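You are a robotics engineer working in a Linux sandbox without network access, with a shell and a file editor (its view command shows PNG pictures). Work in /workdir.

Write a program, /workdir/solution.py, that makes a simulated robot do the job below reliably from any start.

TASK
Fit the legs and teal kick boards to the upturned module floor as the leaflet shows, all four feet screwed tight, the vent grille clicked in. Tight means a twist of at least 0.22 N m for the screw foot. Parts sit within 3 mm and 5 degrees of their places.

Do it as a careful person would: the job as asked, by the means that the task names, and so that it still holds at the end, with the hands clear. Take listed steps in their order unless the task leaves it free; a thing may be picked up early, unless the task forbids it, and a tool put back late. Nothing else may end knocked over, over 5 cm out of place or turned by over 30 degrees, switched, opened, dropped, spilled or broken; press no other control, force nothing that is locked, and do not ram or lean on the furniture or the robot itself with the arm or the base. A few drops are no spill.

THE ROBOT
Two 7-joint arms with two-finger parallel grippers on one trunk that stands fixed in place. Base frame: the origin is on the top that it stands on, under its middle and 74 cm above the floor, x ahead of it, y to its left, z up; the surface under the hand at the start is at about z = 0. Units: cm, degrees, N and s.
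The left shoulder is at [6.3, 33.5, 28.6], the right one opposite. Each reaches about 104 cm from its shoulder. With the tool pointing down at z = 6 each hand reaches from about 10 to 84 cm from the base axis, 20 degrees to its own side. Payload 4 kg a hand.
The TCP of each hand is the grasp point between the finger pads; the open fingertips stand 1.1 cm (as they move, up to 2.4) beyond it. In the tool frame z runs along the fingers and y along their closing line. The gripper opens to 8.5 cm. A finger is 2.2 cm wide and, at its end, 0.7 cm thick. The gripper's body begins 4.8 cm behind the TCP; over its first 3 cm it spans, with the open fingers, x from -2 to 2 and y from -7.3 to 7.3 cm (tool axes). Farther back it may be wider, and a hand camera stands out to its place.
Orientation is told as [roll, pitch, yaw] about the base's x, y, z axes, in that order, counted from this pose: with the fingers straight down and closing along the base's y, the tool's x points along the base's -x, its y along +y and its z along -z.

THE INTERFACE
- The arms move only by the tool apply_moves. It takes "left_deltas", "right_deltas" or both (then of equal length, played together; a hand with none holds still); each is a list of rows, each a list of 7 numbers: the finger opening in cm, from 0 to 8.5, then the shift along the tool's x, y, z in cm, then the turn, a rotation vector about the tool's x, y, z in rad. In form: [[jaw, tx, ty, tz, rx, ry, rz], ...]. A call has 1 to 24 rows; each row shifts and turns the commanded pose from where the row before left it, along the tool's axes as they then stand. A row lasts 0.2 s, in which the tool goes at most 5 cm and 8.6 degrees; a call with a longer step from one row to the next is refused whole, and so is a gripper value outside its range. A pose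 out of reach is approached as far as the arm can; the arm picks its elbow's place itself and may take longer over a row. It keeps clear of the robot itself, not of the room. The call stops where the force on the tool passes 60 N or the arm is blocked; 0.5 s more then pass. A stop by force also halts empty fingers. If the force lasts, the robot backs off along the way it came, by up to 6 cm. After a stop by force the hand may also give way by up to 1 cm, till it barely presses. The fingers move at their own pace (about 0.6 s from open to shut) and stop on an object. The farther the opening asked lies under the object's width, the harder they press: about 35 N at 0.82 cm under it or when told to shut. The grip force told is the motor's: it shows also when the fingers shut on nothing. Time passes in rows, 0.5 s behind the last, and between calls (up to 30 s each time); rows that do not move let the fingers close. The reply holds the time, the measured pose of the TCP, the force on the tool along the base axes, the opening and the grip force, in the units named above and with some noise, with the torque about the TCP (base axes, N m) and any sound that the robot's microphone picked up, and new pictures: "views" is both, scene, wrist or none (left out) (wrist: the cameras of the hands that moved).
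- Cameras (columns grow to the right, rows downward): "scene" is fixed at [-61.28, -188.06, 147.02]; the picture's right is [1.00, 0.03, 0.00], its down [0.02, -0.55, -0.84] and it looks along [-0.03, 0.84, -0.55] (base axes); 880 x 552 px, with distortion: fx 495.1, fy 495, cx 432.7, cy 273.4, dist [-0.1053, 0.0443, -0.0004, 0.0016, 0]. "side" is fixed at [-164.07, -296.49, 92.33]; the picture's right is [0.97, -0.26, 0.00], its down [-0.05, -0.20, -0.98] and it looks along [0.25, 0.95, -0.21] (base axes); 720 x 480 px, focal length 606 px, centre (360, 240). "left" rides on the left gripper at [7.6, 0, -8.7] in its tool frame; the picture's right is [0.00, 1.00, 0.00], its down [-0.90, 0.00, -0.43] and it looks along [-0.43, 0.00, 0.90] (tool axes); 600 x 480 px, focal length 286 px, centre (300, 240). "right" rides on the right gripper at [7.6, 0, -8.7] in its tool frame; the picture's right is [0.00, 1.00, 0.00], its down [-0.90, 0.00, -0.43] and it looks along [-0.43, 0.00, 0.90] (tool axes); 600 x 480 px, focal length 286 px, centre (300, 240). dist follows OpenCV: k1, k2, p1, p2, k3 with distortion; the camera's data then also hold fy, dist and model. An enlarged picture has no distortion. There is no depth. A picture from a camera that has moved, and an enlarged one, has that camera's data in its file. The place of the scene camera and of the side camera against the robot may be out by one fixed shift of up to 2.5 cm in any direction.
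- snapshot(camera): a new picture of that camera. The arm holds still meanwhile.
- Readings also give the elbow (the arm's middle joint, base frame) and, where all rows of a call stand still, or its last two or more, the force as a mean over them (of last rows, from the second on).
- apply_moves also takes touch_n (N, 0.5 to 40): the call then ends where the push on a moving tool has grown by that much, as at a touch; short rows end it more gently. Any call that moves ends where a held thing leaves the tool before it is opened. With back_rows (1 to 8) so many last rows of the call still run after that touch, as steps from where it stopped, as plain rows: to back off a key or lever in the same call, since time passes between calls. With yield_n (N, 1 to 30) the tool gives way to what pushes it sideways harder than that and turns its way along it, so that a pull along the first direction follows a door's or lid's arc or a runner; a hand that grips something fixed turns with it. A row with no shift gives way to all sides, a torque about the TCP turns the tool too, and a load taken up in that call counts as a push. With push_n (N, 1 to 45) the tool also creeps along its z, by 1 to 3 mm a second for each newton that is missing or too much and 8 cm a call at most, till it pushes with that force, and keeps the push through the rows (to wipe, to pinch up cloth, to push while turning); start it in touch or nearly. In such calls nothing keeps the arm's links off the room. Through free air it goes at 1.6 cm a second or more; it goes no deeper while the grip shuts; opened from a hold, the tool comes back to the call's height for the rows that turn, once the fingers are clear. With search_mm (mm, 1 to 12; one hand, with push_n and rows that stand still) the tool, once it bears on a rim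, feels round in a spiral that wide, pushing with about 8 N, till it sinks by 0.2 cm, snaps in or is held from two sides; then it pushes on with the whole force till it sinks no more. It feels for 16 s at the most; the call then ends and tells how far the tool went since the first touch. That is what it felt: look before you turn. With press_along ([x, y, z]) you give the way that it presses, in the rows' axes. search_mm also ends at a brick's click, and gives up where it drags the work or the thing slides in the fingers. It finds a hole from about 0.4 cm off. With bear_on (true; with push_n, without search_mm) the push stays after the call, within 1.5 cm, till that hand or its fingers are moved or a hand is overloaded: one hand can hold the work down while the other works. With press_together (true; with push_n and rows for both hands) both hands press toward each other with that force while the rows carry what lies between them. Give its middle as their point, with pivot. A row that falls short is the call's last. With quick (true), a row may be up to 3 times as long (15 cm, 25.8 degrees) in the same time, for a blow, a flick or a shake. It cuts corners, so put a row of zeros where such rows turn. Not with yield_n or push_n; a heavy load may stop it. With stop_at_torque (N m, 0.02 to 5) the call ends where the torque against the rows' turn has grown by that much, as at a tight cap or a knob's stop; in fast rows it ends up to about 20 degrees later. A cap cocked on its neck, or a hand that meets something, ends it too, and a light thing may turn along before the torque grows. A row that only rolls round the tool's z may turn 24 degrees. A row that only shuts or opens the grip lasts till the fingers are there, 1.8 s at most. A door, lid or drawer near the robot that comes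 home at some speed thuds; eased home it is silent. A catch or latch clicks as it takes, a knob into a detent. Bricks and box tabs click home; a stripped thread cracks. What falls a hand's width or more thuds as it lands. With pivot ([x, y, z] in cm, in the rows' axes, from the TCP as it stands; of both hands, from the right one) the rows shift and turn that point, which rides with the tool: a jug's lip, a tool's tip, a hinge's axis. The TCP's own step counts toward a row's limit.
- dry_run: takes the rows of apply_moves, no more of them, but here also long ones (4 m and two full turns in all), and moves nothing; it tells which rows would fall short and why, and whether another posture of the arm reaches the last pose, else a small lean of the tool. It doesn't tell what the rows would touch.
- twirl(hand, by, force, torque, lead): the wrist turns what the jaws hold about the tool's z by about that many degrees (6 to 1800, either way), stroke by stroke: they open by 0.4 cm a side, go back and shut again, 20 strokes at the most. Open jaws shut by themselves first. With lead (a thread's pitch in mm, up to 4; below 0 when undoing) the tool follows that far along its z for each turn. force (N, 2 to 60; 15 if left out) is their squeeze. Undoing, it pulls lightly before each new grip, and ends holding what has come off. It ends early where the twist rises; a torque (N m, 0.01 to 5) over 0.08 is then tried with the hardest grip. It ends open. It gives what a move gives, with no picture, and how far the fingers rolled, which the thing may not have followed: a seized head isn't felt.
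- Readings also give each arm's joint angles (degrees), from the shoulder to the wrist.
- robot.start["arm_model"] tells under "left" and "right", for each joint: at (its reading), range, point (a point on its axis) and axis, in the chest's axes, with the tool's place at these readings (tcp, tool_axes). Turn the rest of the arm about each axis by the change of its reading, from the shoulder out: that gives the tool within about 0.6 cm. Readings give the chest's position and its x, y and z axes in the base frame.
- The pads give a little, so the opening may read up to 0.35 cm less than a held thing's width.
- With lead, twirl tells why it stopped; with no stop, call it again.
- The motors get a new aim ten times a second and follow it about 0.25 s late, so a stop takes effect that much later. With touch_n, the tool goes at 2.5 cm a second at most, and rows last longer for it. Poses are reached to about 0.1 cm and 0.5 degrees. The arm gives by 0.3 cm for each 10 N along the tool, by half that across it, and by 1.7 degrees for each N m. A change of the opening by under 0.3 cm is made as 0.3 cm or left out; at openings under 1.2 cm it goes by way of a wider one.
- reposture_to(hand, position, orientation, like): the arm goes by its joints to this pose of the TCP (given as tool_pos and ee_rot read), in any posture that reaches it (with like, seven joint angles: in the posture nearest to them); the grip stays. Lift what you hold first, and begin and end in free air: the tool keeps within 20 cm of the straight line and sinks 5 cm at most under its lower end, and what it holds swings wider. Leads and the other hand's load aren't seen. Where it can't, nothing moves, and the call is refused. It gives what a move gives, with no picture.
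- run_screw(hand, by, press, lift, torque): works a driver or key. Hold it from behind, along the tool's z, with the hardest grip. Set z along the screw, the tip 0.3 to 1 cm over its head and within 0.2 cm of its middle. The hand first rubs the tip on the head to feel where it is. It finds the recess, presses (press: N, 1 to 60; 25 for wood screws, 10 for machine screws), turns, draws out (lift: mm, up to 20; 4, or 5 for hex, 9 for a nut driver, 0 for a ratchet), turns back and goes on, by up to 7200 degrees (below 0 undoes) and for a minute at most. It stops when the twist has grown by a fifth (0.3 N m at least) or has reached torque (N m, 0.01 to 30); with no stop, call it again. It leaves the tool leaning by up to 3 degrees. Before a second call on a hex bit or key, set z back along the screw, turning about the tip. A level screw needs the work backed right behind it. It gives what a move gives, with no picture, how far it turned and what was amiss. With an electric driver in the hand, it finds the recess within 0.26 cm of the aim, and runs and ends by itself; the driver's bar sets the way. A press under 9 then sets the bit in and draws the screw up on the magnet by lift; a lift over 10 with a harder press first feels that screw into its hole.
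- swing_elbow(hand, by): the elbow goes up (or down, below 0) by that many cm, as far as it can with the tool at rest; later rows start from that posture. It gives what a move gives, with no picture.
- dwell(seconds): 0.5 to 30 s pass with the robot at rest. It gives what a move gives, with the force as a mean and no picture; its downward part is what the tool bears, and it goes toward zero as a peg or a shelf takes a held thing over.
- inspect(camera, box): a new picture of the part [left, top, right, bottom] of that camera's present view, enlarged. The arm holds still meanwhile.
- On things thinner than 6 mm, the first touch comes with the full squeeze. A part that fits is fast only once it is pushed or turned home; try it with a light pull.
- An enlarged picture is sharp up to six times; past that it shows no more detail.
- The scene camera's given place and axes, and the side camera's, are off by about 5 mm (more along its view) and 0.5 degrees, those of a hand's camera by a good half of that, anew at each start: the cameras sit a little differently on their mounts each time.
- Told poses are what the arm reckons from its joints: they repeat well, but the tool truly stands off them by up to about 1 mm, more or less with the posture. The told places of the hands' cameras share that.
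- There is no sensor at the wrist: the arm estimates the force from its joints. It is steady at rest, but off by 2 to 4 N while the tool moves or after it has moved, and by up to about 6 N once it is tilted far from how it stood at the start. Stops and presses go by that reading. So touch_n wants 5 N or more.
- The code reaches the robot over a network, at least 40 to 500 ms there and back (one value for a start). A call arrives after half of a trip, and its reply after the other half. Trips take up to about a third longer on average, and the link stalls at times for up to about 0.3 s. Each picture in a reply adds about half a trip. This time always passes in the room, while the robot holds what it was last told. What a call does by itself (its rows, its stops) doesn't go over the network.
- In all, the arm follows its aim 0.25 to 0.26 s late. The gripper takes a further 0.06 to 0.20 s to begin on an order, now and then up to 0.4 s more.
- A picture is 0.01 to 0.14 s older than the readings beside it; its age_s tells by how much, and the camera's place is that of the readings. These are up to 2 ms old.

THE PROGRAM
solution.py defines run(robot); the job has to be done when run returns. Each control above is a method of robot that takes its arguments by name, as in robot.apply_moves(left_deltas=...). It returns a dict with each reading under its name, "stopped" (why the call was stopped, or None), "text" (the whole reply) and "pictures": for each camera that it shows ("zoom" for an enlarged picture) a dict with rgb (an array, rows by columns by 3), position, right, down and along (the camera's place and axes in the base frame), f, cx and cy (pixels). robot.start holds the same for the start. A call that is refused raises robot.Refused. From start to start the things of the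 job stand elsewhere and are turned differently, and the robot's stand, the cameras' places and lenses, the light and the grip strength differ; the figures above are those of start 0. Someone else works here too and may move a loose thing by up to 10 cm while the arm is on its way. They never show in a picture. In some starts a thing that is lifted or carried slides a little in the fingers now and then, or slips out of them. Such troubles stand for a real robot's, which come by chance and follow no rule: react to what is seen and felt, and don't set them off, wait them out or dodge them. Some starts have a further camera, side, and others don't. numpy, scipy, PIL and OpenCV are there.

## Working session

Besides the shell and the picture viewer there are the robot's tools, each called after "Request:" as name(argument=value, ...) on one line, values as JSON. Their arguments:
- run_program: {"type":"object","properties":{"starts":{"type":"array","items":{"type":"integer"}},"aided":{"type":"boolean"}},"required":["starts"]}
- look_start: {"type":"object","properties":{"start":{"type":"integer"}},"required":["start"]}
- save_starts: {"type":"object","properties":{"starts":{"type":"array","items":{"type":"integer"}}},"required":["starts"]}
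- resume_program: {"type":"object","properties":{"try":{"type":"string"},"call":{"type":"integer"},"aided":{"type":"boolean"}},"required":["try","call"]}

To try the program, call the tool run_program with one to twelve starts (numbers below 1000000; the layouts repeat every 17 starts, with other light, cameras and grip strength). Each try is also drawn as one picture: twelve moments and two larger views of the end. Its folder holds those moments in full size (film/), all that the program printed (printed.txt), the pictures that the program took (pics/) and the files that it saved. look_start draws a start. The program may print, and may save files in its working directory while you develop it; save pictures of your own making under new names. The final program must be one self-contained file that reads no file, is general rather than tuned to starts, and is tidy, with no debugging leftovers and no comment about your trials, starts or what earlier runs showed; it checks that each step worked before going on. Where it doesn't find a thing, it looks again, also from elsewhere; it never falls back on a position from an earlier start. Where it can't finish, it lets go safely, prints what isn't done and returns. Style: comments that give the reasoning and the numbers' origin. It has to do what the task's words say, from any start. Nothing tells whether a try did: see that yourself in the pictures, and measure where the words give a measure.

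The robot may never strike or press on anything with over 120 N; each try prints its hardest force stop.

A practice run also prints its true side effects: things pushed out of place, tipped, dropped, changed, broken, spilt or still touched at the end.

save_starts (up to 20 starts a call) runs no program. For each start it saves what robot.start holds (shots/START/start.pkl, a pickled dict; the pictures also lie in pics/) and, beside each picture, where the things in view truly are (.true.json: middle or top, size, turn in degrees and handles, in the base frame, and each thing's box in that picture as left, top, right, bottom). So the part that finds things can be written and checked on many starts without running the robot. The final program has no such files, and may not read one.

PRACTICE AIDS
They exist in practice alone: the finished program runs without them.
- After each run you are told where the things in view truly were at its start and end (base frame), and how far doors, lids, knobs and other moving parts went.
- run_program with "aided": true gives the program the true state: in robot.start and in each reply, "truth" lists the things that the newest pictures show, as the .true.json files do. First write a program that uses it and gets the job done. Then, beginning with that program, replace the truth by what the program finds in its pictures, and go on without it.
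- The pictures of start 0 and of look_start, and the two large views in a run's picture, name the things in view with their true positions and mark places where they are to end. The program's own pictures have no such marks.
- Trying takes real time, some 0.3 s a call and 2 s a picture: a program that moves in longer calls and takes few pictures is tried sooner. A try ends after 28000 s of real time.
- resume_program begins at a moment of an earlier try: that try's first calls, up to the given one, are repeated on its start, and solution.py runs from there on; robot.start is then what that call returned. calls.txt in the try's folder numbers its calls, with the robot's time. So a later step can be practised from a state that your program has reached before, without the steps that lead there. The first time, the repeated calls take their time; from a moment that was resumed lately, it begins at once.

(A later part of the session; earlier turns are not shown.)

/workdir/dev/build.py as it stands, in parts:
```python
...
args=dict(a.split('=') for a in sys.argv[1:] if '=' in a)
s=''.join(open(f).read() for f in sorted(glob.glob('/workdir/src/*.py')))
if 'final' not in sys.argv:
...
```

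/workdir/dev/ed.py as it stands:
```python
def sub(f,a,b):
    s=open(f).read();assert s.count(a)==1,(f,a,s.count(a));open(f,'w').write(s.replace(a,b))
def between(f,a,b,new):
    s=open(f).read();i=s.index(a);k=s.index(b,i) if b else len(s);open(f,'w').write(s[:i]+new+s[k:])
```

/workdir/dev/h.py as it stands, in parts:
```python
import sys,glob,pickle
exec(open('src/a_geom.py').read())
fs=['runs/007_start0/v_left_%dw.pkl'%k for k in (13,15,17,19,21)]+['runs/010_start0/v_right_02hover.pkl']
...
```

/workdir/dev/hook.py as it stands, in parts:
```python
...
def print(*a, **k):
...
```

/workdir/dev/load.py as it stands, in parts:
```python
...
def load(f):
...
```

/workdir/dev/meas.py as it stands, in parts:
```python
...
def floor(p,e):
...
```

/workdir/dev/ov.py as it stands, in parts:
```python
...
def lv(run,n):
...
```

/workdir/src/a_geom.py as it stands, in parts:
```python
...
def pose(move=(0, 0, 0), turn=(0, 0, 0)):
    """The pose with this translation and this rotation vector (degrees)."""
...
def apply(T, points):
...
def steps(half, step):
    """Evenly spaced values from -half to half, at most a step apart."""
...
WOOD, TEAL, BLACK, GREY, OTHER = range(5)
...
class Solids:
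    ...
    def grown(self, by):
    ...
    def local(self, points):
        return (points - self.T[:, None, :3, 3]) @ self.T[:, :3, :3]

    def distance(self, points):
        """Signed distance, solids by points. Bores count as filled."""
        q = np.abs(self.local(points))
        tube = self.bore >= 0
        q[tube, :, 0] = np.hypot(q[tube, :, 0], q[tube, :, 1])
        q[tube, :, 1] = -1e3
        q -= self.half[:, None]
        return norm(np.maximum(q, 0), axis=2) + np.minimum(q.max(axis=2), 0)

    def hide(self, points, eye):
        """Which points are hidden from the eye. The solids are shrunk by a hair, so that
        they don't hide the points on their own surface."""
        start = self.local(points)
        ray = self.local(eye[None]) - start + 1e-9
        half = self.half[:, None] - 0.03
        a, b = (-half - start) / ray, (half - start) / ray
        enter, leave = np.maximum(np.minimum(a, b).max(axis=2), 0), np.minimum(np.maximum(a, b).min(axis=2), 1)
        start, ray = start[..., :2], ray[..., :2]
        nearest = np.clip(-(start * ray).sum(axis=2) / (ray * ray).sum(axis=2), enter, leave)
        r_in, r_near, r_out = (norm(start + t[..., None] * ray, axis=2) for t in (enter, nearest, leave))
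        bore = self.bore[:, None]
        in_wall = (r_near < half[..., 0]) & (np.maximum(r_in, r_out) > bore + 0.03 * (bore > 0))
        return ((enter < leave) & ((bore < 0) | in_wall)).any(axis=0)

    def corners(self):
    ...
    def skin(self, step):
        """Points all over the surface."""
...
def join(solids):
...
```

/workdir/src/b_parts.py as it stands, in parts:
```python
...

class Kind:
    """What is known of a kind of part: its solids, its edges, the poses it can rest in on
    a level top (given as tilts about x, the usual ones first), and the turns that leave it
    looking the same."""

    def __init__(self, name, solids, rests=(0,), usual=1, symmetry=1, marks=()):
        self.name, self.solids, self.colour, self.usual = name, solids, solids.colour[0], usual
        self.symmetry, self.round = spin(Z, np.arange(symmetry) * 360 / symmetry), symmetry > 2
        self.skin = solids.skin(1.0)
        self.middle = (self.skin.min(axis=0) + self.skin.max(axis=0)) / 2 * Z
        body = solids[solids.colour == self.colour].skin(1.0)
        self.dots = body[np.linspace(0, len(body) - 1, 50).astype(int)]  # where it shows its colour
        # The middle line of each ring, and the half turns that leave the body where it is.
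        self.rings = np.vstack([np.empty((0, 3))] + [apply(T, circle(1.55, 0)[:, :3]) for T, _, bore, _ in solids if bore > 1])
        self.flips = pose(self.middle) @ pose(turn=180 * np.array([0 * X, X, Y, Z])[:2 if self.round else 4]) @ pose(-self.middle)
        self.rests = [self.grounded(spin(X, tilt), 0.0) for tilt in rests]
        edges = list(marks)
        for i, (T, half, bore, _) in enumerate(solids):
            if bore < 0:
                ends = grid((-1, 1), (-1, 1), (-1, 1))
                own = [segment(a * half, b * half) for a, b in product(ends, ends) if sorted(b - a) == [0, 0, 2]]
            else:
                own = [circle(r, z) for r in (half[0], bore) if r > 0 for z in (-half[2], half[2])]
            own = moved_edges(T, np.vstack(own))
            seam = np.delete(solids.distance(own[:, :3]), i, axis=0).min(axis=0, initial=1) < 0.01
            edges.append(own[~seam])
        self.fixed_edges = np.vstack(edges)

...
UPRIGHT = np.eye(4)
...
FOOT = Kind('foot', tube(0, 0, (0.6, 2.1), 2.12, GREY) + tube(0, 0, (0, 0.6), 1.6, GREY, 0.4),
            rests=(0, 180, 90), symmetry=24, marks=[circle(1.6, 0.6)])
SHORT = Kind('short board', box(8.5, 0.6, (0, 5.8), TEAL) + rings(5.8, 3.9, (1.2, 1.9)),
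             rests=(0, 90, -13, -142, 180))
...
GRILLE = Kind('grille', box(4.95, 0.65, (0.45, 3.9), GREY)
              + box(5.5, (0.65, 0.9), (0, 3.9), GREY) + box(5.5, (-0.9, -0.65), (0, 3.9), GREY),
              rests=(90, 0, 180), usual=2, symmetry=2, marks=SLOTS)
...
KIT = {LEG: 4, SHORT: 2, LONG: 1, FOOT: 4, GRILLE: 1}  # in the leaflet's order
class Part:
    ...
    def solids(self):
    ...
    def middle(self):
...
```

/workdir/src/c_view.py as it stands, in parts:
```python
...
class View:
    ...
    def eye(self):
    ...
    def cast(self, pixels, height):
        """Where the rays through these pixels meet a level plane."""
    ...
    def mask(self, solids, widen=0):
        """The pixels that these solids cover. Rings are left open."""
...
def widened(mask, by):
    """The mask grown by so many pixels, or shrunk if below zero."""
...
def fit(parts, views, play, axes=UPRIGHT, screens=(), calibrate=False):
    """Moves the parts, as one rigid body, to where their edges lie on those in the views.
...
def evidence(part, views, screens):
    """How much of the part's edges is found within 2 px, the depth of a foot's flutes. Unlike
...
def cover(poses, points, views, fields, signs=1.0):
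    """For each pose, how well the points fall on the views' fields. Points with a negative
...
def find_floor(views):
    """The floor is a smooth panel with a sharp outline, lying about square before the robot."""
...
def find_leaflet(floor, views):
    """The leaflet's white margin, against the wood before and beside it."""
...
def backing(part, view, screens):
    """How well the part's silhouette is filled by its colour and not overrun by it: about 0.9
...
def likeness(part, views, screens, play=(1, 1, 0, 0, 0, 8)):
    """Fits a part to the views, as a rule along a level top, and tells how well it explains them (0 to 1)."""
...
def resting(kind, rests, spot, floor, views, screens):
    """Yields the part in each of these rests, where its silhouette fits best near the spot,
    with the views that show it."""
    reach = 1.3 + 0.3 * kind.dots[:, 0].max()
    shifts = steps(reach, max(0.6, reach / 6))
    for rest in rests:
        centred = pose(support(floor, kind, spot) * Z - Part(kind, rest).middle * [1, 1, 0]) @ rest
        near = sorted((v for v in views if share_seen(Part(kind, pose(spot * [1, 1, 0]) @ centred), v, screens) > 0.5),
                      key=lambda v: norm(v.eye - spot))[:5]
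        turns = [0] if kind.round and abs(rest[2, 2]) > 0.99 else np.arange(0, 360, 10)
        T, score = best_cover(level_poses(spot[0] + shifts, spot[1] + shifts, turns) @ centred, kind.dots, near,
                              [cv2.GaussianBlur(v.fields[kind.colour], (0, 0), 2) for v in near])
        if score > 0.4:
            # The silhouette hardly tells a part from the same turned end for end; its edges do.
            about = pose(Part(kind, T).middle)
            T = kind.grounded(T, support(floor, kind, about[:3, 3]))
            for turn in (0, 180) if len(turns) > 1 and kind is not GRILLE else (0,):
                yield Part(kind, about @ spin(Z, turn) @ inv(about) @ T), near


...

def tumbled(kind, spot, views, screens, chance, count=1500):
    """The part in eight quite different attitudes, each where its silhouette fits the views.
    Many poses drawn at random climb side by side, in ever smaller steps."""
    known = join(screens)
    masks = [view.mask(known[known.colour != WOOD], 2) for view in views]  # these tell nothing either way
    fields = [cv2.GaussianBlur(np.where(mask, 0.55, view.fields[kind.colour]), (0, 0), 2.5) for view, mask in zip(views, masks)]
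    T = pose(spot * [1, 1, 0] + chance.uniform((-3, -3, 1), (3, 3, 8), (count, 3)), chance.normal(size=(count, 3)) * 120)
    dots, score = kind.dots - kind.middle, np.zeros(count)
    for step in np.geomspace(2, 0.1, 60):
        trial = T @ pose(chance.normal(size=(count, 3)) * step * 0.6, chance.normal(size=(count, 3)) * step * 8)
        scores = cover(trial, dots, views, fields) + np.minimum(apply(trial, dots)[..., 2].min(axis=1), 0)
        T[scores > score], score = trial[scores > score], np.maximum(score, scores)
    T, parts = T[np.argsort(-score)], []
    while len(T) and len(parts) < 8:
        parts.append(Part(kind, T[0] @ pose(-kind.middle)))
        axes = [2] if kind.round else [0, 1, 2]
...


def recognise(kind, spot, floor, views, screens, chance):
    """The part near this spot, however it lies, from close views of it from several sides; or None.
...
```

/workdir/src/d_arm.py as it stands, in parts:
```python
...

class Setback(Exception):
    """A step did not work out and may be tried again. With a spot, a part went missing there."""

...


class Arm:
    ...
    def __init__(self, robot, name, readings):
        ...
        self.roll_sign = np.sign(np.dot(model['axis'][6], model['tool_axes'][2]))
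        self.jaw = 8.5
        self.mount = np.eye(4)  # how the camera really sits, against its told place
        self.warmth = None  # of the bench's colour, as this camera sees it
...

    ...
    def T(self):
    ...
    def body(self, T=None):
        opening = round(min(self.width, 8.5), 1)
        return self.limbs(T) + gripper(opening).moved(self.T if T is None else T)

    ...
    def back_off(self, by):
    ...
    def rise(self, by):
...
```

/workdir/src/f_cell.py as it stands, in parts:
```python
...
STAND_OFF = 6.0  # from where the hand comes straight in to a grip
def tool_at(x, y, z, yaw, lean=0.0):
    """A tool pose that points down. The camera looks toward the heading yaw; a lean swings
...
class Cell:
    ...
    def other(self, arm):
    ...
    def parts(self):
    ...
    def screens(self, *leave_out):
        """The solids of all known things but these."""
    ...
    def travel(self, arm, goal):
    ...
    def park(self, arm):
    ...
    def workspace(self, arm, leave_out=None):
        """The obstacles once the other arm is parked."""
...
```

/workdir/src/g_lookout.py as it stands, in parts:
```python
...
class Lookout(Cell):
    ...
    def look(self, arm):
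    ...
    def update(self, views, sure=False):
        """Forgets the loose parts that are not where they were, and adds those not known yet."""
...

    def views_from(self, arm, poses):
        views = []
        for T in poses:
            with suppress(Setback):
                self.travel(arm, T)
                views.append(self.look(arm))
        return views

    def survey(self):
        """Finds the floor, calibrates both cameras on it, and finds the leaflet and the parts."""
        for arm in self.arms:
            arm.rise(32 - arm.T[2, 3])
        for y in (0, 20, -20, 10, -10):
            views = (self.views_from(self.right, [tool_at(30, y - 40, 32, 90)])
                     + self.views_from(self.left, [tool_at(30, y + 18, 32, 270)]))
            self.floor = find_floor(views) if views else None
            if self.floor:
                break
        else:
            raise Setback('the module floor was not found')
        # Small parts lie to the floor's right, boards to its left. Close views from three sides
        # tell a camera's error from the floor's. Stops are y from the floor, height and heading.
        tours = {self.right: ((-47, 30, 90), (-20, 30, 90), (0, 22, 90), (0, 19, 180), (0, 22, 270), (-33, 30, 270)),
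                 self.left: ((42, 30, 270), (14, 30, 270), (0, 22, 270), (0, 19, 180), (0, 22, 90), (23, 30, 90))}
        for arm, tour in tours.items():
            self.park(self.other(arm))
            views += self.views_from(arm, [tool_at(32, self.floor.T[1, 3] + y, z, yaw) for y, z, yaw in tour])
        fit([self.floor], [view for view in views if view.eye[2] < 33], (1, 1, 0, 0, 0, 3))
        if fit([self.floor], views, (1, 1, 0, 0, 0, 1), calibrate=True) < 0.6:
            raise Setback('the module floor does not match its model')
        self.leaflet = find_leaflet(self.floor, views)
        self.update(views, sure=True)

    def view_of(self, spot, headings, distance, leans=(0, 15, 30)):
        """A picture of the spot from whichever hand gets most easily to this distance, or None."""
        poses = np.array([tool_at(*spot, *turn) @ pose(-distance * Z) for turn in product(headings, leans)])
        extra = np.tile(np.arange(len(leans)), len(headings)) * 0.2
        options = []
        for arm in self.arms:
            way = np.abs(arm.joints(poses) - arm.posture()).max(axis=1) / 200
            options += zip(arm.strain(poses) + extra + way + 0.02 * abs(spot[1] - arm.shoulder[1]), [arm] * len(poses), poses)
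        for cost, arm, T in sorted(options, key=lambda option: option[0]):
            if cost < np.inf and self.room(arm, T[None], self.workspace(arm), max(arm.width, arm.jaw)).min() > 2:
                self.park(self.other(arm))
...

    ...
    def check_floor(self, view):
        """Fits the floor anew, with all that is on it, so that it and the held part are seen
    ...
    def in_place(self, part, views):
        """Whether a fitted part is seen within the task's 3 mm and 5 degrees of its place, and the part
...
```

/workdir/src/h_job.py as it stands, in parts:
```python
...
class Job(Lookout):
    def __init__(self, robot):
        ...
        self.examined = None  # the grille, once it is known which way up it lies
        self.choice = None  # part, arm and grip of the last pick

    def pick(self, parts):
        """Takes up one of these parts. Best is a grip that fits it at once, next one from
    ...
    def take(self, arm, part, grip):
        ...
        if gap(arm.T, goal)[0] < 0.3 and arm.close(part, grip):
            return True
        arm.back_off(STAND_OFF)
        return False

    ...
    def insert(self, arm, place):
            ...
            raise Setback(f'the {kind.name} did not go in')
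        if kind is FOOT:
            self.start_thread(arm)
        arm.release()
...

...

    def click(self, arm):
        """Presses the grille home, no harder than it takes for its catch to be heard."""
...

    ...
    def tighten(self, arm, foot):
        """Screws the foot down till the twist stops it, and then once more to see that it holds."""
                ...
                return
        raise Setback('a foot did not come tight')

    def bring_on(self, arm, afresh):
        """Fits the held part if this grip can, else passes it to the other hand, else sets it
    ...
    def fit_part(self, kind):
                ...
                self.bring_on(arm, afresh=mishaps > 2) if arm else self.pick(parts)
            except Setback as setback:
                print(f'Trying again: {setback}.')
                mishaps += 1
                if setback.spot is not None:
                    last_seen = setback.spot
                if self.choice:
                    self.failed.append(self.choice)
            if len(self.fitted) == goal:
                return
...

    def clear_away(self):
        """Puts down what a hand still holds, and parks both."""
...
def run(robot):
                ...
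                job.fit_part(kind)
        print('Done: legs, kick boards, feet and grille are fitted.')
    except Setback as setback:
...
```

View /workdir/pics/m.png

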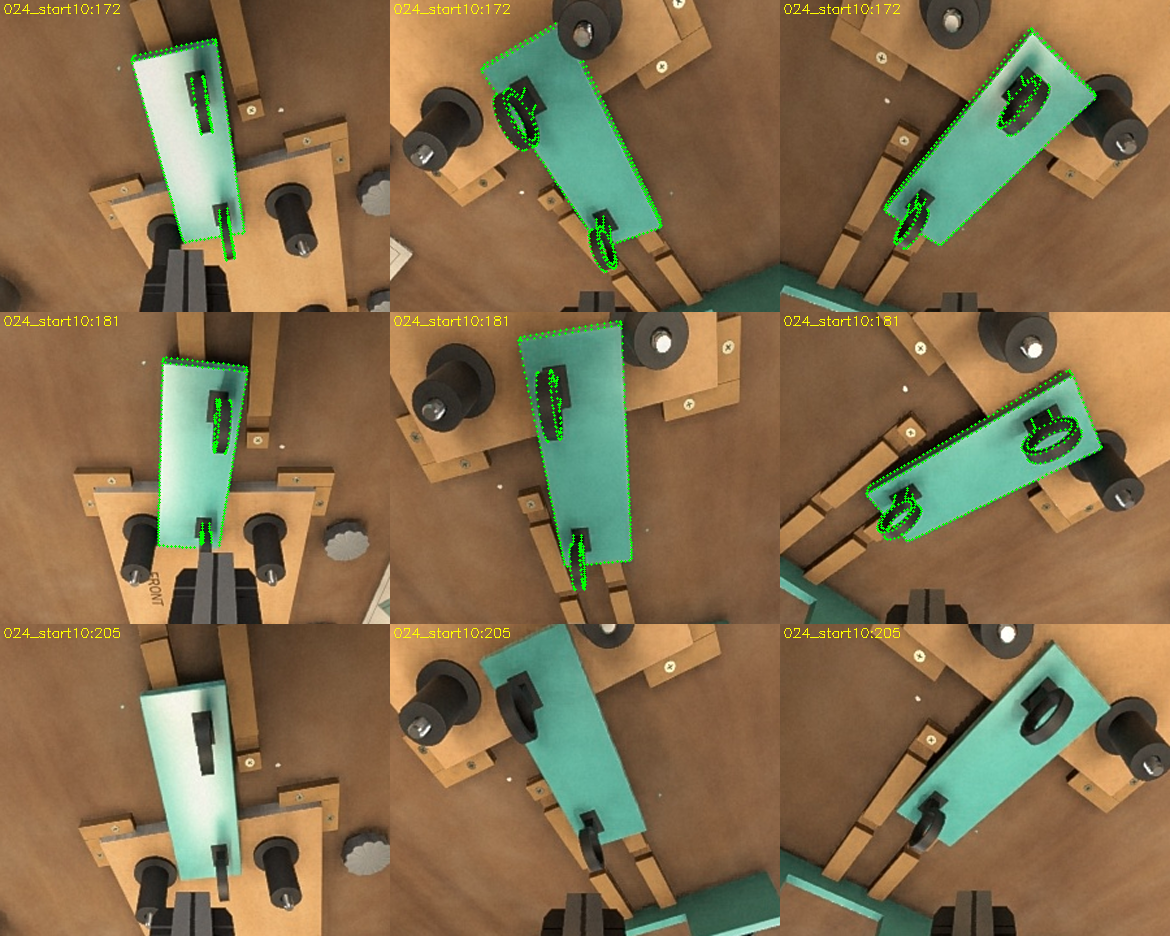

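```bash
cd /workdir && cat > dev/t1.py <<'E'
import sys
_a=sys.argv[1:];sys.argv=['x'];__name__='x'
exec(open('/workdir/dev/ov.py').read())
run,n='024_start10',205
r=pickle.load(open('/workdir/runs/%s/r%04d.pkl'%(run,n),'rb'))
L=[lv(run,k) for k in r['views']];j=L[-1][0];V=[l[2] for l in L];t=time.process_time();S=j.screens()
P=tumbled(SHORT,r['spot'],V,S,np.random.default_rng(0));print(time.process_time()-t)
for p in P:
    a=p.middle,p.T[2,:3].copy();m=fit([p],V,(0.7, 0.7, 0.7, 12, 12, 12),screens=S)
    print(*a,'->',p.middle,p.T[2,:3],'%.2f %.2f'%(m,likeness(p,V,S,(.3,.3,.3,5,5,5))),[round(backing(p,v,S),2) for v in V],'%.0f'%evidence(p,V,S))
print(time.process_time()-t)
import cProfile,pstats
cProfile.run("recognise(SHORT,r['spot'],j.floor,V,S,np.random.default_rng(0))",'/tmp/p');pstats.Stats('/tmp/p').sort_stats('tottime').print_stats(10)
E
python dev/t1.py | cut -c1-150
```

```text
1.126682386
[31.57 12.64  3.05] [-0.    0.21 -0.98] -> [31.68 12.15  3.62] [-0.01  0.37 -0.93] 0.23 -0.07 [np.float32(0.21), np.float32(0.37), np.float32(0.24)] 2
[31.97 12.94  3.13] [ 0.02 -0.08 -1.  ] -> [32.55 12.34  3.27] [-0.03  0.07 -1.  ] 0.23 -0.16 [np.float32(-0.03), np.float32(0.21), np.float32(0.08)] 
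[31.96 11.49  4.42] [ 0.2  -0.39  0.9 ] -> [31.91 11.82  4.66] [ 0.12 -0.63  0.77] 0.44 0.53 [np.float32(0.48), np.float32(0.86), np.float32(0.57)] 32
[31.95 11.15  5.39] [ 0.31 -0.01 -0.95] -> [32.72 10.9   5.72] [ 0.12 -0.   -0.99] 0.21 -0.09 [np.float32(-0.21), np.float32(0.25), np.float32(0.18)] 
[32.34 12.1   3.27] [ 0.06 -0.45 -0.89] -> [32.72 12.23  2.66] [ 0.09 -0.62 -0.78] 0.26 0.04 [np.float32(0.21), np.float32(0.4), np.float32(0.53)] 224
[31.63 11.6   4.48] [ 0.01 -0.46 -0.89] -> [31.9  11.45  4.71] [-0.05 -0.62 -0.78] 0.43 0.16 [np.float32(0.43), np.float32(0.83), np.float32(0.46)] 38
[31.89 12.57  3.04] [-0.03  0.72  0.69] -> [32.39 12.31  3.77] [-0.04  0.83  0.55] 0.34 0.23 [np.float32(0.66), np.float32(0.8), np.float32(0.4)] 338
[32.96 15.46  8.6 ] [-0.82  0.23 -0.53] -> [33.75 14.68  7.93] [-0.73  0.3  -0.62] 0.27 -0.15 [np.float32(0.08), np.float32(0.21), np.float32(0.11)] 2
9.592382365
Sat Dec 26 04:08:22 2026    /tmp/p

         1112950 function calls (1111885 primitive calls) in 18.405 seconds

   Ordered by: internal time
   List reduced from 231 to 10 due to restriction <10>

   ncalls  tottime  percall  cumtime  percall filename:lineno(function)
    16904    6.682    0.000    6.682    0.000 {method 'reduce' of 'numpy.ufunc' objects}
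     1143    2.405    0.002   11.271    0.010 <string>:98(hide)
     4572    1.715    0.000    3.876    0.001 <string>:108(<genexpr>)
       54    1.156    0.021   15.022    0.278 <string>:439(fit)
    22222    0.556    0.000    0.556    0.000 {method 'astype' of 'numpy.ndarray' objects}
     2286    0.534    0.000    0.534    0.000 <string>:86(local)
    14763    0.431    0.000    0.458    0.000 <string>:30(apply)
     5796    0.387    0.000    0.387    0.000 {remap}
```

```bash
cd /workdir && cat > dev/e.py <<'E'
exec(open('dev/ed.py').read())
f='src/a_geom.py'
sub(f,"""        start = self.local(points)
        ray = self.local(eye[None]) - start + 1e-9
        half = self.half[:, None] - 0.03
        a, b = (-half - start) / ray, (half - start) / ray
        enter, leave = np.maximum(np.minimum(a, b).max(axis=2), 0), np.minimum(np.maximum(a, b).min(axis=2), 1)
        start, ray = start[..., :2], ray[..., :2]
        nearest = np.clip(-(start * ray).sum(axis=2) / (ray * ray).sum(axis=2), enter, leave)
        r_in, r_near, r_out = (norm(start + t[..., None] * ray, axis=2) for t in (enter, nearest, leave))
        bore = self.bore[:, None]
        in_wall = (r_near < half[..., 0]) & (np.maximum(r_in, r_out) > bore + 0.03 * (bore > 0))
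        return ((enter < leave) & ((bore < 0) | in_wall)).any(axis=0)
""","""        start = np.moveaxis(self.local(points), 2, 0).copy()  # axes by solids by points
        ray = np.moveaxis(self.local(eye[None]), 2, 0) - start + 1e-9
        half = self.half.T[..., None] - 0.03
        a, b = (-half - start) / ray, (half - start) / ray
        enter, leave = np.minimum(a, b).max(axis=0, initial=0), np.maximum(a, b).min(axis=0, initial=1)
        # Of the rays that cross a tube's box, only those count that pass through its wall.
        solid, point = hit = np.nonzero(enter < leave)
        start, ray, bore = start[:2, solid, point], ray[:2, solid, point], self.bore[solid]
        nearest = np.clip(-(start * ray).sum(axis=0) / (ray * ray).sum(axis=0), enter[hit], leave[hit])
        r_in, r_near, r_out = (np.hypot(*(start + t * ray)) for t in (enter[hit], nearest, leave[hit]))
        in_wall = (r_near < half[0, solid, 0]) & (np.maximum(r_in, r_out) > bore + 0.03 * (bore > 0))
        return np.isin(np.arange(len(points)), point[(bore < 0) | in_wall])
""")
sub(f,"""        q = np.abs(self.local(points))
        tube = self.bore >= 0
        q[tube, :, 0] = np.hypot(q[tube, :, 0], q[tube, :, 1])
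        q[tube, :, 1] = -1e3
        q -= self.half[:, None]
        return norm(np.maximum(q, 0), axis=2) + np.minimum(q.max(axis=2), 0)
""","""        q, tube = np.abs(self.local(points)), self.bore >= 0
        q[0, tube] = np.hypot(q[0, tube], q[1, tube])
        q[1, tube] = -1e3
        q -= self.half.T[..., None]
        return norm(np.maximum(q, 0), axis=0) + np.minimum(q.max(axis=0), 0)
""")
sub(f,"""        return (points - self.T[:, None, :3, 3]) @ self.T[:, :3, :3]
""","""        \"\"\"The points in each solid's frame: axes by solids by points.\"\"\"
        axes = self.T[:, :3, :3].transpose(2, 0, 1)
        return axes @ points.T - (axes * self.T[:, :3, 3]).sum(axis=2, keepdims=True)
""")
sub(f,"np.moveaxis(self.local(points), 2, 0).copy()  # axes by solids by points","self.local(points)")
sub(f,"np.moveaxis(self.local(eye[None]), 2, 0)","self.local(eye[None])")
f='src/b_parts.py'
sub(f,"""        body = solids[solids.colour == self.colour].skin(1.0)
        self.dots = body[np.linspace(0, len(body) - 1, 50).astype(int)]  # where it shows its colour
""","""        self.dots = spread_out(solids[solids.colour == self.colour].skin(0.6), 50)  # where it shows its colour
""")
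sub(f,"class Kind:",'''def spread_out(points, count):
    """So many of the points, each as far as can be from those before it."""
    chosen = points[:1]
    while len(chosen) < count:
        chosen = np.vstack([chosen, points[norm(points[:, None] - chosen, axis=2).min(axis=1).argmax()]])
    return chosen


class Kind:''')
sub(f,"""        self.rests = [self.grounded""","""        self.reach = self.dots[:, 0].max()  # half its length
        self.rests = [self.grounded""")
import glob
for g in glob.glob('src/*.py'):
    s=open(g).read();open(g,'w').write(s.replace('kind.dots[:, 0].max()','kind.reach'))
f='src/c_view.py'
between(f,"def tumbled(","    T, parts = T[np",'''def tumbled(kind, spot, views, screens, chance, count=600):
    """The part in six quite different attitudes, each where its silhouette fits the views: it
    should lie on the pixels of its colour near the spot, and leave none of them over. Many poses
    drawn at random climb side by side, in ever smaller steps."""
    known, fields, samples = join(screens), [], []
    for view in views:
        neutral, field = view.mask(known[known.colour != WOOD], 2), view.fields[kind.colour]
        fields.append(cv2.GaussianBlur(np.where(neutral, 0.55, field), (0, 0), 2.5))
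        pixels = np.argwhere(widened((field > 0.5) & view.free & ~neutral, -2))[:, ::-1]
        pixels = pixels[norm(view.cast(pixels, spot[2]) - spot, axis=1) < kind.reach + 4]
        if len(pixels):
            samples.append((view, spread_out(pixels[::5], 24)))

    def explained(T):
        points = apply(T, dots)
        score = 2 * cover(T, dots, views, fields) + np.minimum(points[..., 2].min(axis=1), 0)
        for view, pixels in samples:
            x, y = np.float32(view.pixels(points).T[:, :, None] - pixels.T[:, None, :, None])
            near = (0.3 + 0.12 * kind.reach) * view.f / norm(spot - view.eye)  # about the dots' spacing
            score += (1 / (1 + (x * x + y * y).min(axis=0) / near ** 2)).mean(axis=0) / len(samples)
        return score

    T = pose(spot * [1, 1, 0] + chance.uniform((-3, -3, 1), (3, 3, 8), (count, 3)), chance.normal(size=(count, 3)) * 120)
    dots, score = kind.dots - kind.middle, np.zeros(count)
    for step in np.geomspace(2, 0.05, 100):
        trial = T @ pose(chance.normal(size=(count, 3)) * step * 0.6, chance.normal(size=(count, 3)) * step * 8)
        scores = explained(trial)
        T[scores > score], score = trial[scores > score], np.maximum(score, scores)
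''')
sub(f,"len(parts) < 8","len(parts) < 6")
E
python dev/e.py; python dev/t1.py | cut -c1-150 | sed 's/np.float32//g'
```

```text
3.3512643529999995
[31.84 12.13  3.88] [ 0.11 -0.5   0.86] -> [31.95 12.6   4.33] [ 0.16 -0.63  0.76] 0.44 0.21 [(0.54), (0.87), (0.55)] 30
[33.01 13.03  2.24] [ 0.01 -0.82  0.57] -> [32.49 12.31  1.85] [-0.01 -0.98  0.21] 0.57 0.88 [(0.88), (0.89), (0.86)] 38
[32.37 12.87  2.28] [ 0.02 -0.86  0.51] -> [32.6  12.33  2.27] [ 0.02 -1.    0.05] 0.76 0.88 [(0.85), (0.87), (0.89)] 38
[32.8  12.1   2.96] [-0.09  0.61 -0.79] -> [32.59 12.35  2.19] [ 0.02  0.83 -0.56] 0.40 0.69 [(0.89), (0.61), (0.87)] 38
[32.5  12.78  2.98] [-0.13  0.71  0.7 ] -> [32.65 12.32  2.15] [-0.03  0.88  0.47] 0.37 0.31 [(0.76), (0.86), (0.49)] 35
[32.69 12.66  1.63] [-0.05  0.95 -0.32] -> [32.58 12.31  2.13] [-0.04  0.9  -0.44] 0.49 0.69 [(0.92), (0.71), (0.83)] 40
6.457215793
Sat Dec 26 04:09:30 2026    /tmp/p

         1090854 function calls (1090023 primitive calls) in 10.046 seconds

   Ordered by: internal time
   List reduced from 254 to 10 due to restriction <10>

   ncalls  tottime  percall  cumtime  percall filename:lineno(function)
      100    1.859    0.019    3.153    0.032 <string>:669(explained)
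       50    1.034    0.021    5.475    0.109 <string>:449(fit)
    16720    0.834    0.000    0.834    0.000 {method 'reduce' of 'numpy.ufunc' objects}
     1059    0.804    0.001    1.368    0.001 <string>:99(hide)
    14211    0.489    0.000    0.514    0.000 <string>:30(apply)
    21376    0.443    0.000    0.443    0.000 {method 'astype' of 'numpy.ndarray' objects}
     7069    0.427    0.000    0.928    0.000 <string>:352(pixels)
     5364    0.307    0.000    0.307    0.000 {remap}
```

```bash
cd /workdir && cat > dev/e.py <<'E'
exec(open('dev/ed.py').read())
f='src/b_parts.py'
sub(f,"solids[solids.colour == self.colour].skin(0.6)","solids[solids.colour == self.colour].grown(-0.12).skin(0.6)")
f='src/c_view.py'
sub(f,"np.where(neutral, 0.55, field), (0, 0), 2.5)","np.where(neutral, 0.7, np.maximum(field, 0.7 * view.thing)), (0, 0), 2)")
sub(f,"""    for step in np.geomspace(2, 0.05, 100):
        trial = T @ pose(chance.normal(size=(count, 3)) * step * 0.6, chance.normal(size=(count, 3)) * step * 8)
""","""    levers = np.sqrt(dots.var(axis=0).sum() - dots.var(axis=0))  # about each axis
    for step in np.geomspace(2, 0.1, 100):
        shift, turn = step * chance.normal(size=(2, count, 3)) * (chance.random((2, count, 3)) < 0.4)
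        trial = T @ pose(shift, np.degrees(turn / levers))
""")
sub(f,"count=600","count=400")
E
python dev/e.py; python dev/t1.py | cut -c1-150 | sed 's/np.float32//g' | head -9;  python dev/rr.py 024_start10:172 024_start10:181 024_start10:205; ls runs/*/r*.pkl | grep -v 024_start10 | head -30
```

```text
2.5043243430000004
[32.52 12.49  1.91] [-0.01 -0.95 -0.33] -> [32.61 12.32  2.3 ] [-0.03 -1.   -0.01] 0.90 0.88 [(0.88), (0.89), (0.86)] 38
[32.57 12.53  1.99] [ 0.07 -1.    0.05] -> [32.61 12.32  2.3 ] [ 0.03 -1.    0.01] 0.89 0.88 [(0.85), (0.87), (0.89)] 38
[32.72 12.47  2.56] [-0.04 -0.76  0.65] -> [32.6  12.3   2.11] [-0.04 -0.92  0.4 ] 0.59 0.72 [(0.88), (0.78), (0.81)] 24
[32.31 12.43  3.26] [ 0.06 -0.76  0.65] -> [32.54 12.33  2.66] [ 0.01 -0.95  0.31] 0.57 0.76 [(0.77), (0.85), (0.88)] 27
[32.02 12.32  3.84] [ 0.12 -0.54  0.83] -> [31.95 12.57  4.3 ] [ 0.17 -0.63  0.76] 0.41 0.20 [(0.54), (0.87), (0.55)] 30
[32.68 12.41  2.89] [0.03 0.5  0.87] -> [32.34 12.49  1.97] [-0.03  0.72  0.69] 0.33 0.26 [(0.66), (0.62), (0.77)] 379
5.494301597
Sat Dec 26 04:10:05 2026    /tmp/p
024_start10:172 short board (array([31.91, 11.92,  2.42]), array([0.05, 1.  , 0.02]), 'like 0.89', array([0.97, 0.03])) 16.6s
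024_start10:181 short board (array([31.91, 11.93,  2.42]), array([0.05, 1.  , 0.03]), 'like 0.90', array([0.88, 0.01])) 15.1s
024_start10:205 short board (array([32.61, 12.32,  2.29]), array([ 0.03,  1.  , -0.03]), 'like 0.90', array([0.98, 0.02])) 15.8s
```

```bash
cd /workdir && cat > dev/e.py <<'E'
exec(open('dev/ed.py').read())
f='src/g_lookout.py'
between(f,"    def views_from(","    def view_of(",'''    def views_from(self, arm, poses):
        """Pictures from those of the poses that the hand gets to. Shut fingers would hide their middle."""
        views = []
        for T in poses:
            with suppress(Setback):
                self.travel(arm, T)
                arm.jaw = arm.jaw if arm.load else OPEN
                views.append(self.look(arm))
        return views

    def tour(self):
        """Pictures of the bench about the floor. Small parts lie to its right, boards to its left.
        Close views from three sides tell a camera's error from the floor's."""
        # Stops are y from the floor, height and heading.
        tours = {self.right: ((-47, 30, 90), (-20, 30, 90), (0, 22, 90), (0, 19, 180), (0, 22, 270), (-33, 30, 270)),
                 self.left: ((42, 30, 270), (14, 30, 270), (0, 22, 270), (0, 19, 180), (0, 22, 90), (23, 30, 90))}
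        views = []
        for arm, tour in tours.items():
            with suppress(Setback):
                self.park(self.other(arm))
            views += self.views_from(arm, [tool_at(32, self.floor.T[1, 3] + y, z, yaw) for y, z, yaw in tour])
        return views

    def survey(self):
        """Finds the floor, calibrates both cameras on it, and finds the leaflet and the parts."""
        for arm in self.arms:
            arm.rise(32 - arm.T[2, 3])
        for y in (0, 20, -20, 10, -10):
            views = (self.views_from(self.right, [tool_at(30, y - 40, 32, 90)])
                     + self.views_from(self.left, [tool_at(30, y + 18, 32, 270)]))
            self.floor = find_floor(views) if views else None
            if self.floor:
                views += self.tour()
                fit([self.floor], [view for view in views if view.eye[2] < 33], (1, 1, 0, 0, 0, 3))
                if fit([self.floor], views, (1, 1, 0, 0, 0, 1), calibrate=True) > 0.6:
                    self.leaflet = find_leaflet(self.floor, views)
                    return self.update(views, sure=True)
                self.floor, self.left.mount, self.right.mount = None, UPRIGHT, UPRIGHT
        raise Setback('the module floor was not found')

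''')
sub(f,"self.workspace(arm), max(arm.width, arm.jaw)).min() > 2","self.workspace(arm), OPEN).min() > 2")
f='src/d_arm.py'
sub(f,"self.jaw = 8.5","self.jaw = OPEN")
sub(f,"min(self.width, 8.5)","min(self.width, OPEN)")
sub(f,"class Setback(","OPEN = 8.5  # the fingers' widest opening\n\n\nclass Setback(")
sub(f,"self.mount = np.eye(4)","self.mount = UPRIGHT")
f='src/h_job.py'
between(f,"        if kind is FOOT:\n            self.tighten","    def click(",'''        fast = kind is GRILLE or kind is FOOT and self.tighten(arm, part)
        arm.back_off(STAND_OFF)
        self.verify(part, fast, self.look(arm))

    def verify(self, part, fast, view):
        """Checks a part that has just been fitted; if in doubt, from other sides too. One that is
        not in its place counts as loose again, unless a pull at it would lift the whole floor."""
        kind, found = part.kind, None
        for heading in (90, 270, None):
            if view:
                self.check_floor(view)
                good, seen = self.in_place(part, [view])
                if good and (fast or kind is not FOOT):
                    return
                found = seen or found
            view = heading and self.view_of(part.middle, heading + np.array([0, -45, 45]), 16)
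        if fast or kind is FOOT and found:
            self.flaws.append(f'a {kind.name} is not ' + ('seen in its place' if fast else 'tight'))
            return
        self.fitted.remove(part)
        if found:
            found.doubtful = True
            self.loose.append(found)
        raise Setback(f'the {kind.name} is not in its place', part.middle)

''')
sub(f,"""and then once more to see that it holds.\"\"\"""","""and then once more to see that it holds. Tells whether it does.\"\"\"""")
sub(f,"""                return
        raise Setback('a foot did not come tight')
""","""                return True
        return False
""")
sub(f,"""        self.choice = None  # part, arm and grip of the last pick
""","""        self.choice = None  # part, arm and grip of the last pick
        self.flaws = []  # what is left undone
""")
between(f,"        print('Done: legs",None,'''    except Setback as setback:
        done = [part.kind for part in job.fitted]
        left = ', '.join(f'{count - done.count(kind)} x {kind.name}' for kind, count in KIT.items() if done.count(kind) < count)
        job.flaws.append(f'{setback}; still to be fitted: {left}')
    if job.floor:
        job.clear_away()
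    print('Not done: ' + '; '.join(job.flaws) if job.flaws else 'Done: legs, kick boards, feet and grille are fitted.')
''')
E
python dev/e.py; python dev/build.py drop=0.6 seed=1
```

```text
1815 lines
```

Request:
run_program(starts=[200,201,202,203])

```text
start 200: the program ran to its end; ended at 589 s after 312 calls; force stops 0; side effects: none; picture: runs/025_start200/film.png
truly, at the start (base frame, cm): plinth leg middle [23.1, 4.7, 2.8], turned -65.0 degrees; plinth leg middle [39.4, 0.8, 2.8], turned -42.0 degrees; plinth leg middle [54.3, -5.1, 2.8], turned -106.0 degrees; short kick board middle [34.5, 48.0, 3.4], turned 0.0 degrees; short kick board middle [34.5, 57.0, 3.4], turned 0.0 degrees; long kick board middle [35.5, 65.8, 3.4], turned 0.0 degrees; screw foot middle [24.9, -4.0, 1.1], turned -3.0 degrees; screw foot middle [8.6, 10.4, 1.1], turned 73.0 degrees; screw foot middle [45.0, -8.9, 1.1], turned 116.0 degrees; vent grille middle [46.7, -19.2, 0.9], turned -116.0 degrees; plinth leaflet middle [61.9, 21.8, 13.3], turned -88.0 degrees; module floor middle [32.5, 25.0, 4.3], turned -90.0 degrees
truly, at the end (base frame, cm): plinth leg middle [35.1, 0.1, 1.6], turned -33.0 degrees; plinth leg middle [38.4, 15.6, 4.6], turned -72.0 degrees; plinth leg middle [26.8, 15.5, 4.6], turned 43.0 degrees; plinth leg middle [26.8, 34.4, 4.6], turned -121.0 degrees; short kick board middle [34.5, 48.0, 3.4], turned 0.0 degrees; short kick board middle [34.5, 57.0, 3.4], turned 0.0 degrees; long kick board middle [35.5, 65.8, 3.4], turned 0.0 degrees; screw foot middle [24.9, -4.0, 1.1], turned -3.0 degrees; screw foot middle [8.6, 10.4, 1.1], turned 73.0 degrees; screw foot middle [45.0, -8.9, 1.1], turned 116.0 degrees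; vent grille middle [46.7, -19.2, 0.9], turned -116.0 degrees
[312] Not done: a leg could not be fitted; still to be fitted: 1 x leg, 2 x short board, 1 x lon

start 201: the program ran to its end; ended at 758 s after 363 calls; force stops 0; side effects: none; picture: runs/025_start201/film.png
truly, at the start (base frame, cm): plinth leg middle [36.8, -27.5, 2.8], turned -82.0 degrees; plinth leg middle [39.9, -36.1, 2.8], turned 152.0 degrees; plinth leg middle [15.9, -27.2, 2.8], turned -13.0 degrees; plinth leg middle [8.0, -13.1, 2.8], turned -99.0 degrees; short kick board middle [34.5, 18.0, 3.4], turned 0.0 degrees; short kick board middle [34.5, 27.0, 3.4], turned 0.0 degrees; long kick board middle [35.5, 35.8, 3.4], turned 0.0 degrees; screw foot middle [28.7, -40.0, 1.1], turned -117.0 degrees; screw foot middle [44.6, -23.7, 1.1], turned 133.0 degrees; screw foot middle [18.7, -41.2, 1.1], turned -79.0 degrees; screw foot middle [28.3, -29.8, 1.1], turned -105.0 degrees; vent grille middle [33.7, -52.7, 0.9], turned -156.0 degrees; plinth leaflet middle [62.4, -9.0, 13.3], turned -90.0 degrees; module floor middle [32.5, -5.0, 4.3], turned -90.0 degrees
truly, at the end (base frame, cm): plinth leg middle [26.8, 4.5, 4.6], turned -51.0 degrees; plinth leg middle [38.3, -14.4, 4.6], turned -144.0 degrees; plinth leg middle [39.7, -31.5, 1.6], turned -92.0 degrees; plinth leg middle [38.3, 4.5, 4.6], turned -94.0 degrees; short kick board middle [34.5, 18.0, 3.4], turned 0.0 degrees; short kick board middle [34.5, 27.0, 3.4], turned 0.0 degrees; long kick board middle [35.5, 35.8, 3.4], turned 0.0 degrees; screw foot middle [28.7, -40.0, 1.1], turned -117.0 degrees; screw foot middle [44.6, -23.7, 1.1], turned 133.0 degrees; screw foot middle [18.7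, -41.2, 1.1], turned -79.0 degrees; screw foot middle [28.3, -29.8, 1.1], turned -105.0 degrees; vent grille middle [33.7, -52.7, 0.9], turned -156.0 degrees
[363] Not done: a leg could not be fitted; still to be fitted: 1 x leg, 2 x short board, 1 x lon

start 202: the program ran to its end; ended at 192 s after 83 calls; force stops 0; side effects: none; picture: runs/025_start202/film.png
truly, at the start (base frame, cm): plinth leg middle [36.5, -45.3, 2.8], turned 41.0 degrees; plinth leg middle [31.9, -54.2, 2.8], turned -54.0 degrees; plinth leg middle [35.9, -70.7, 2.8], turned -68.0 degrees; plinth leg middle [43.7, -54.6, 2.8], turned -90.0 degrees; short kick board middle [21.2, -0.4, 2.9], turned -112.0 degrees; short kick board middle [43.8, 0.9, 2.9], turned -96.0 degrees; long kick board middle [43.2, 15.3, 2.9], turned 177.0 degrees; screw foot middle [36.2, -61.7, 1.1], turned -108.0 degrees; screw foot middle [21.6, -53.1, 1.1], turned 177.0 degrees; screw foot middle [47.7, -37.6, 1.1], turned -31.0 degrees; screw foot middle [23.6, -62.0, 1.1], turned 157.0 degrees; vent grille middle [6.8, -54.9, 0.9], turned 84.0 degrees; plinth leaflet middle [62.4, -29.0, 13.3], turned -90.0 degrees; module floor middle [32.5, -25.0, 4.3], turned -90.0 degrees
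truly, at the end (base frame, cm): plinth leg middle [39.7, -20.3, 4.6], turned 97.0 degrees; plinth leg middle [31.9, -54.2, 2.8], turned -54.0 degrees; plinth leg middle [35.9, -70.7, 2.8], turned -68.0 degrees; plinth leg middle [43.7, -54.6, 2.8], turned -90.0 degrees; short kick board middle [21.2, -0.4, 2.9], turned -112.0 degrees; short kick board middle [43.8, 0.9, 2.9], turned -96.0 degrees; long kick board middle [43.2, 15.3, 2.9], turned 177.0 degrees; screw foot middle [36.2, -61.7, 1.1], turned -108.0 degrees; screw foot middle [21.6, -53.1, 1.1], turned 177.0 degrees; screw foot middle [47.7, -37.6, 1.1], turned -31.0 degrees; screw foot middle [23.6, -62.0, 1.1], turned 157.0 degrees; vent grille middle [6.8, -54.9, 0.9], turned 84.0 degrees
[83] Not done: the left hand did not get there (stopped in row 7 (left hand): the arm was block

start 203: the program ran to its end; ended at 2082 s after 776 calls; force stops 0; side effects: none; picture: runs/025_start203/film.png
truly, at the start (base frame, cm): plinth leg middle [11.3, -13.2, 2.8], turned -52.0 degrees; plinth leg middle [25.0, -24.5, 2.8], turned 114.0 degrees; plinth leg middle [48.9, -42.4, 2.8], turned 169.0 degrees; plinth leg middle [20.1, -32.0, 2.8], turned 103.0 degrees; short kick board middle [34.5, 18.0, 3.4], turned 0.0 degrees; short kick board middle [34.5, 27.0, 3.4], turned 0.0 degrees; long kick board middle [31.8, 47.1, 2.9], turned -24.0 degrees; screw foot middle [47.4, 2.3, 1.1], turned 146.0 degrees; screw foot middle [32.7, -39.3, 1.1], turned -18.0 degrees; screw foot middle [47.4, -10.8, 1.1], turned -134.0 degrees; screw foot middle [23.1, -43.8, 1.1], turned 8.0 degrees; vent grille middle [40.8, -37.1, 0.9], turned 71.0 degrees; plinth leaflet middle [62.4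, -9.0, 13.3], turned -90.0 degrees; module floor middle [32.5, -5.0, 4.3], turned -90.0 degrees
truly, at the end (base frame, cm): plinth leg middle [26.7, 4.5, 4.6], turned -41.0 degrees; plinth leg middle [26.7, -14.5, 4.6], turned -53.0 degrees; plinth leg middle [38.3, 4.5, 4.6], turned -151.0 degrees; plinth leg middle [38.3, -14.5, 4.6], turned 135.0 degrees; short kick board middle [32.4, -15.9, 4.7], turned 0.0 degrees; short kick board middle [32.5, 6.0, 4.7], turned 180.0 degrees; long kick board middle [25.5, -5.0, 4.7], turned -90.0 degrees; screw foot middle [31.0, -28.0, 1.1], turned -7.0 degrees; screw foot middle [38.2, 4.5, 8.4], turned 18.0 degrees; screw foot middle [26.6, 4.5, 8.4], turned -166.0 degrees; screw foot middle [38.3, -14.5, 8.4], turned 58.0 degrees; vent grille middle [40.8, -37.1, 0.9], turned 71.0 degrees
[776] Not done: a foot could not be fitted; still to be fitted: 1 x foot, 1 x grille
```

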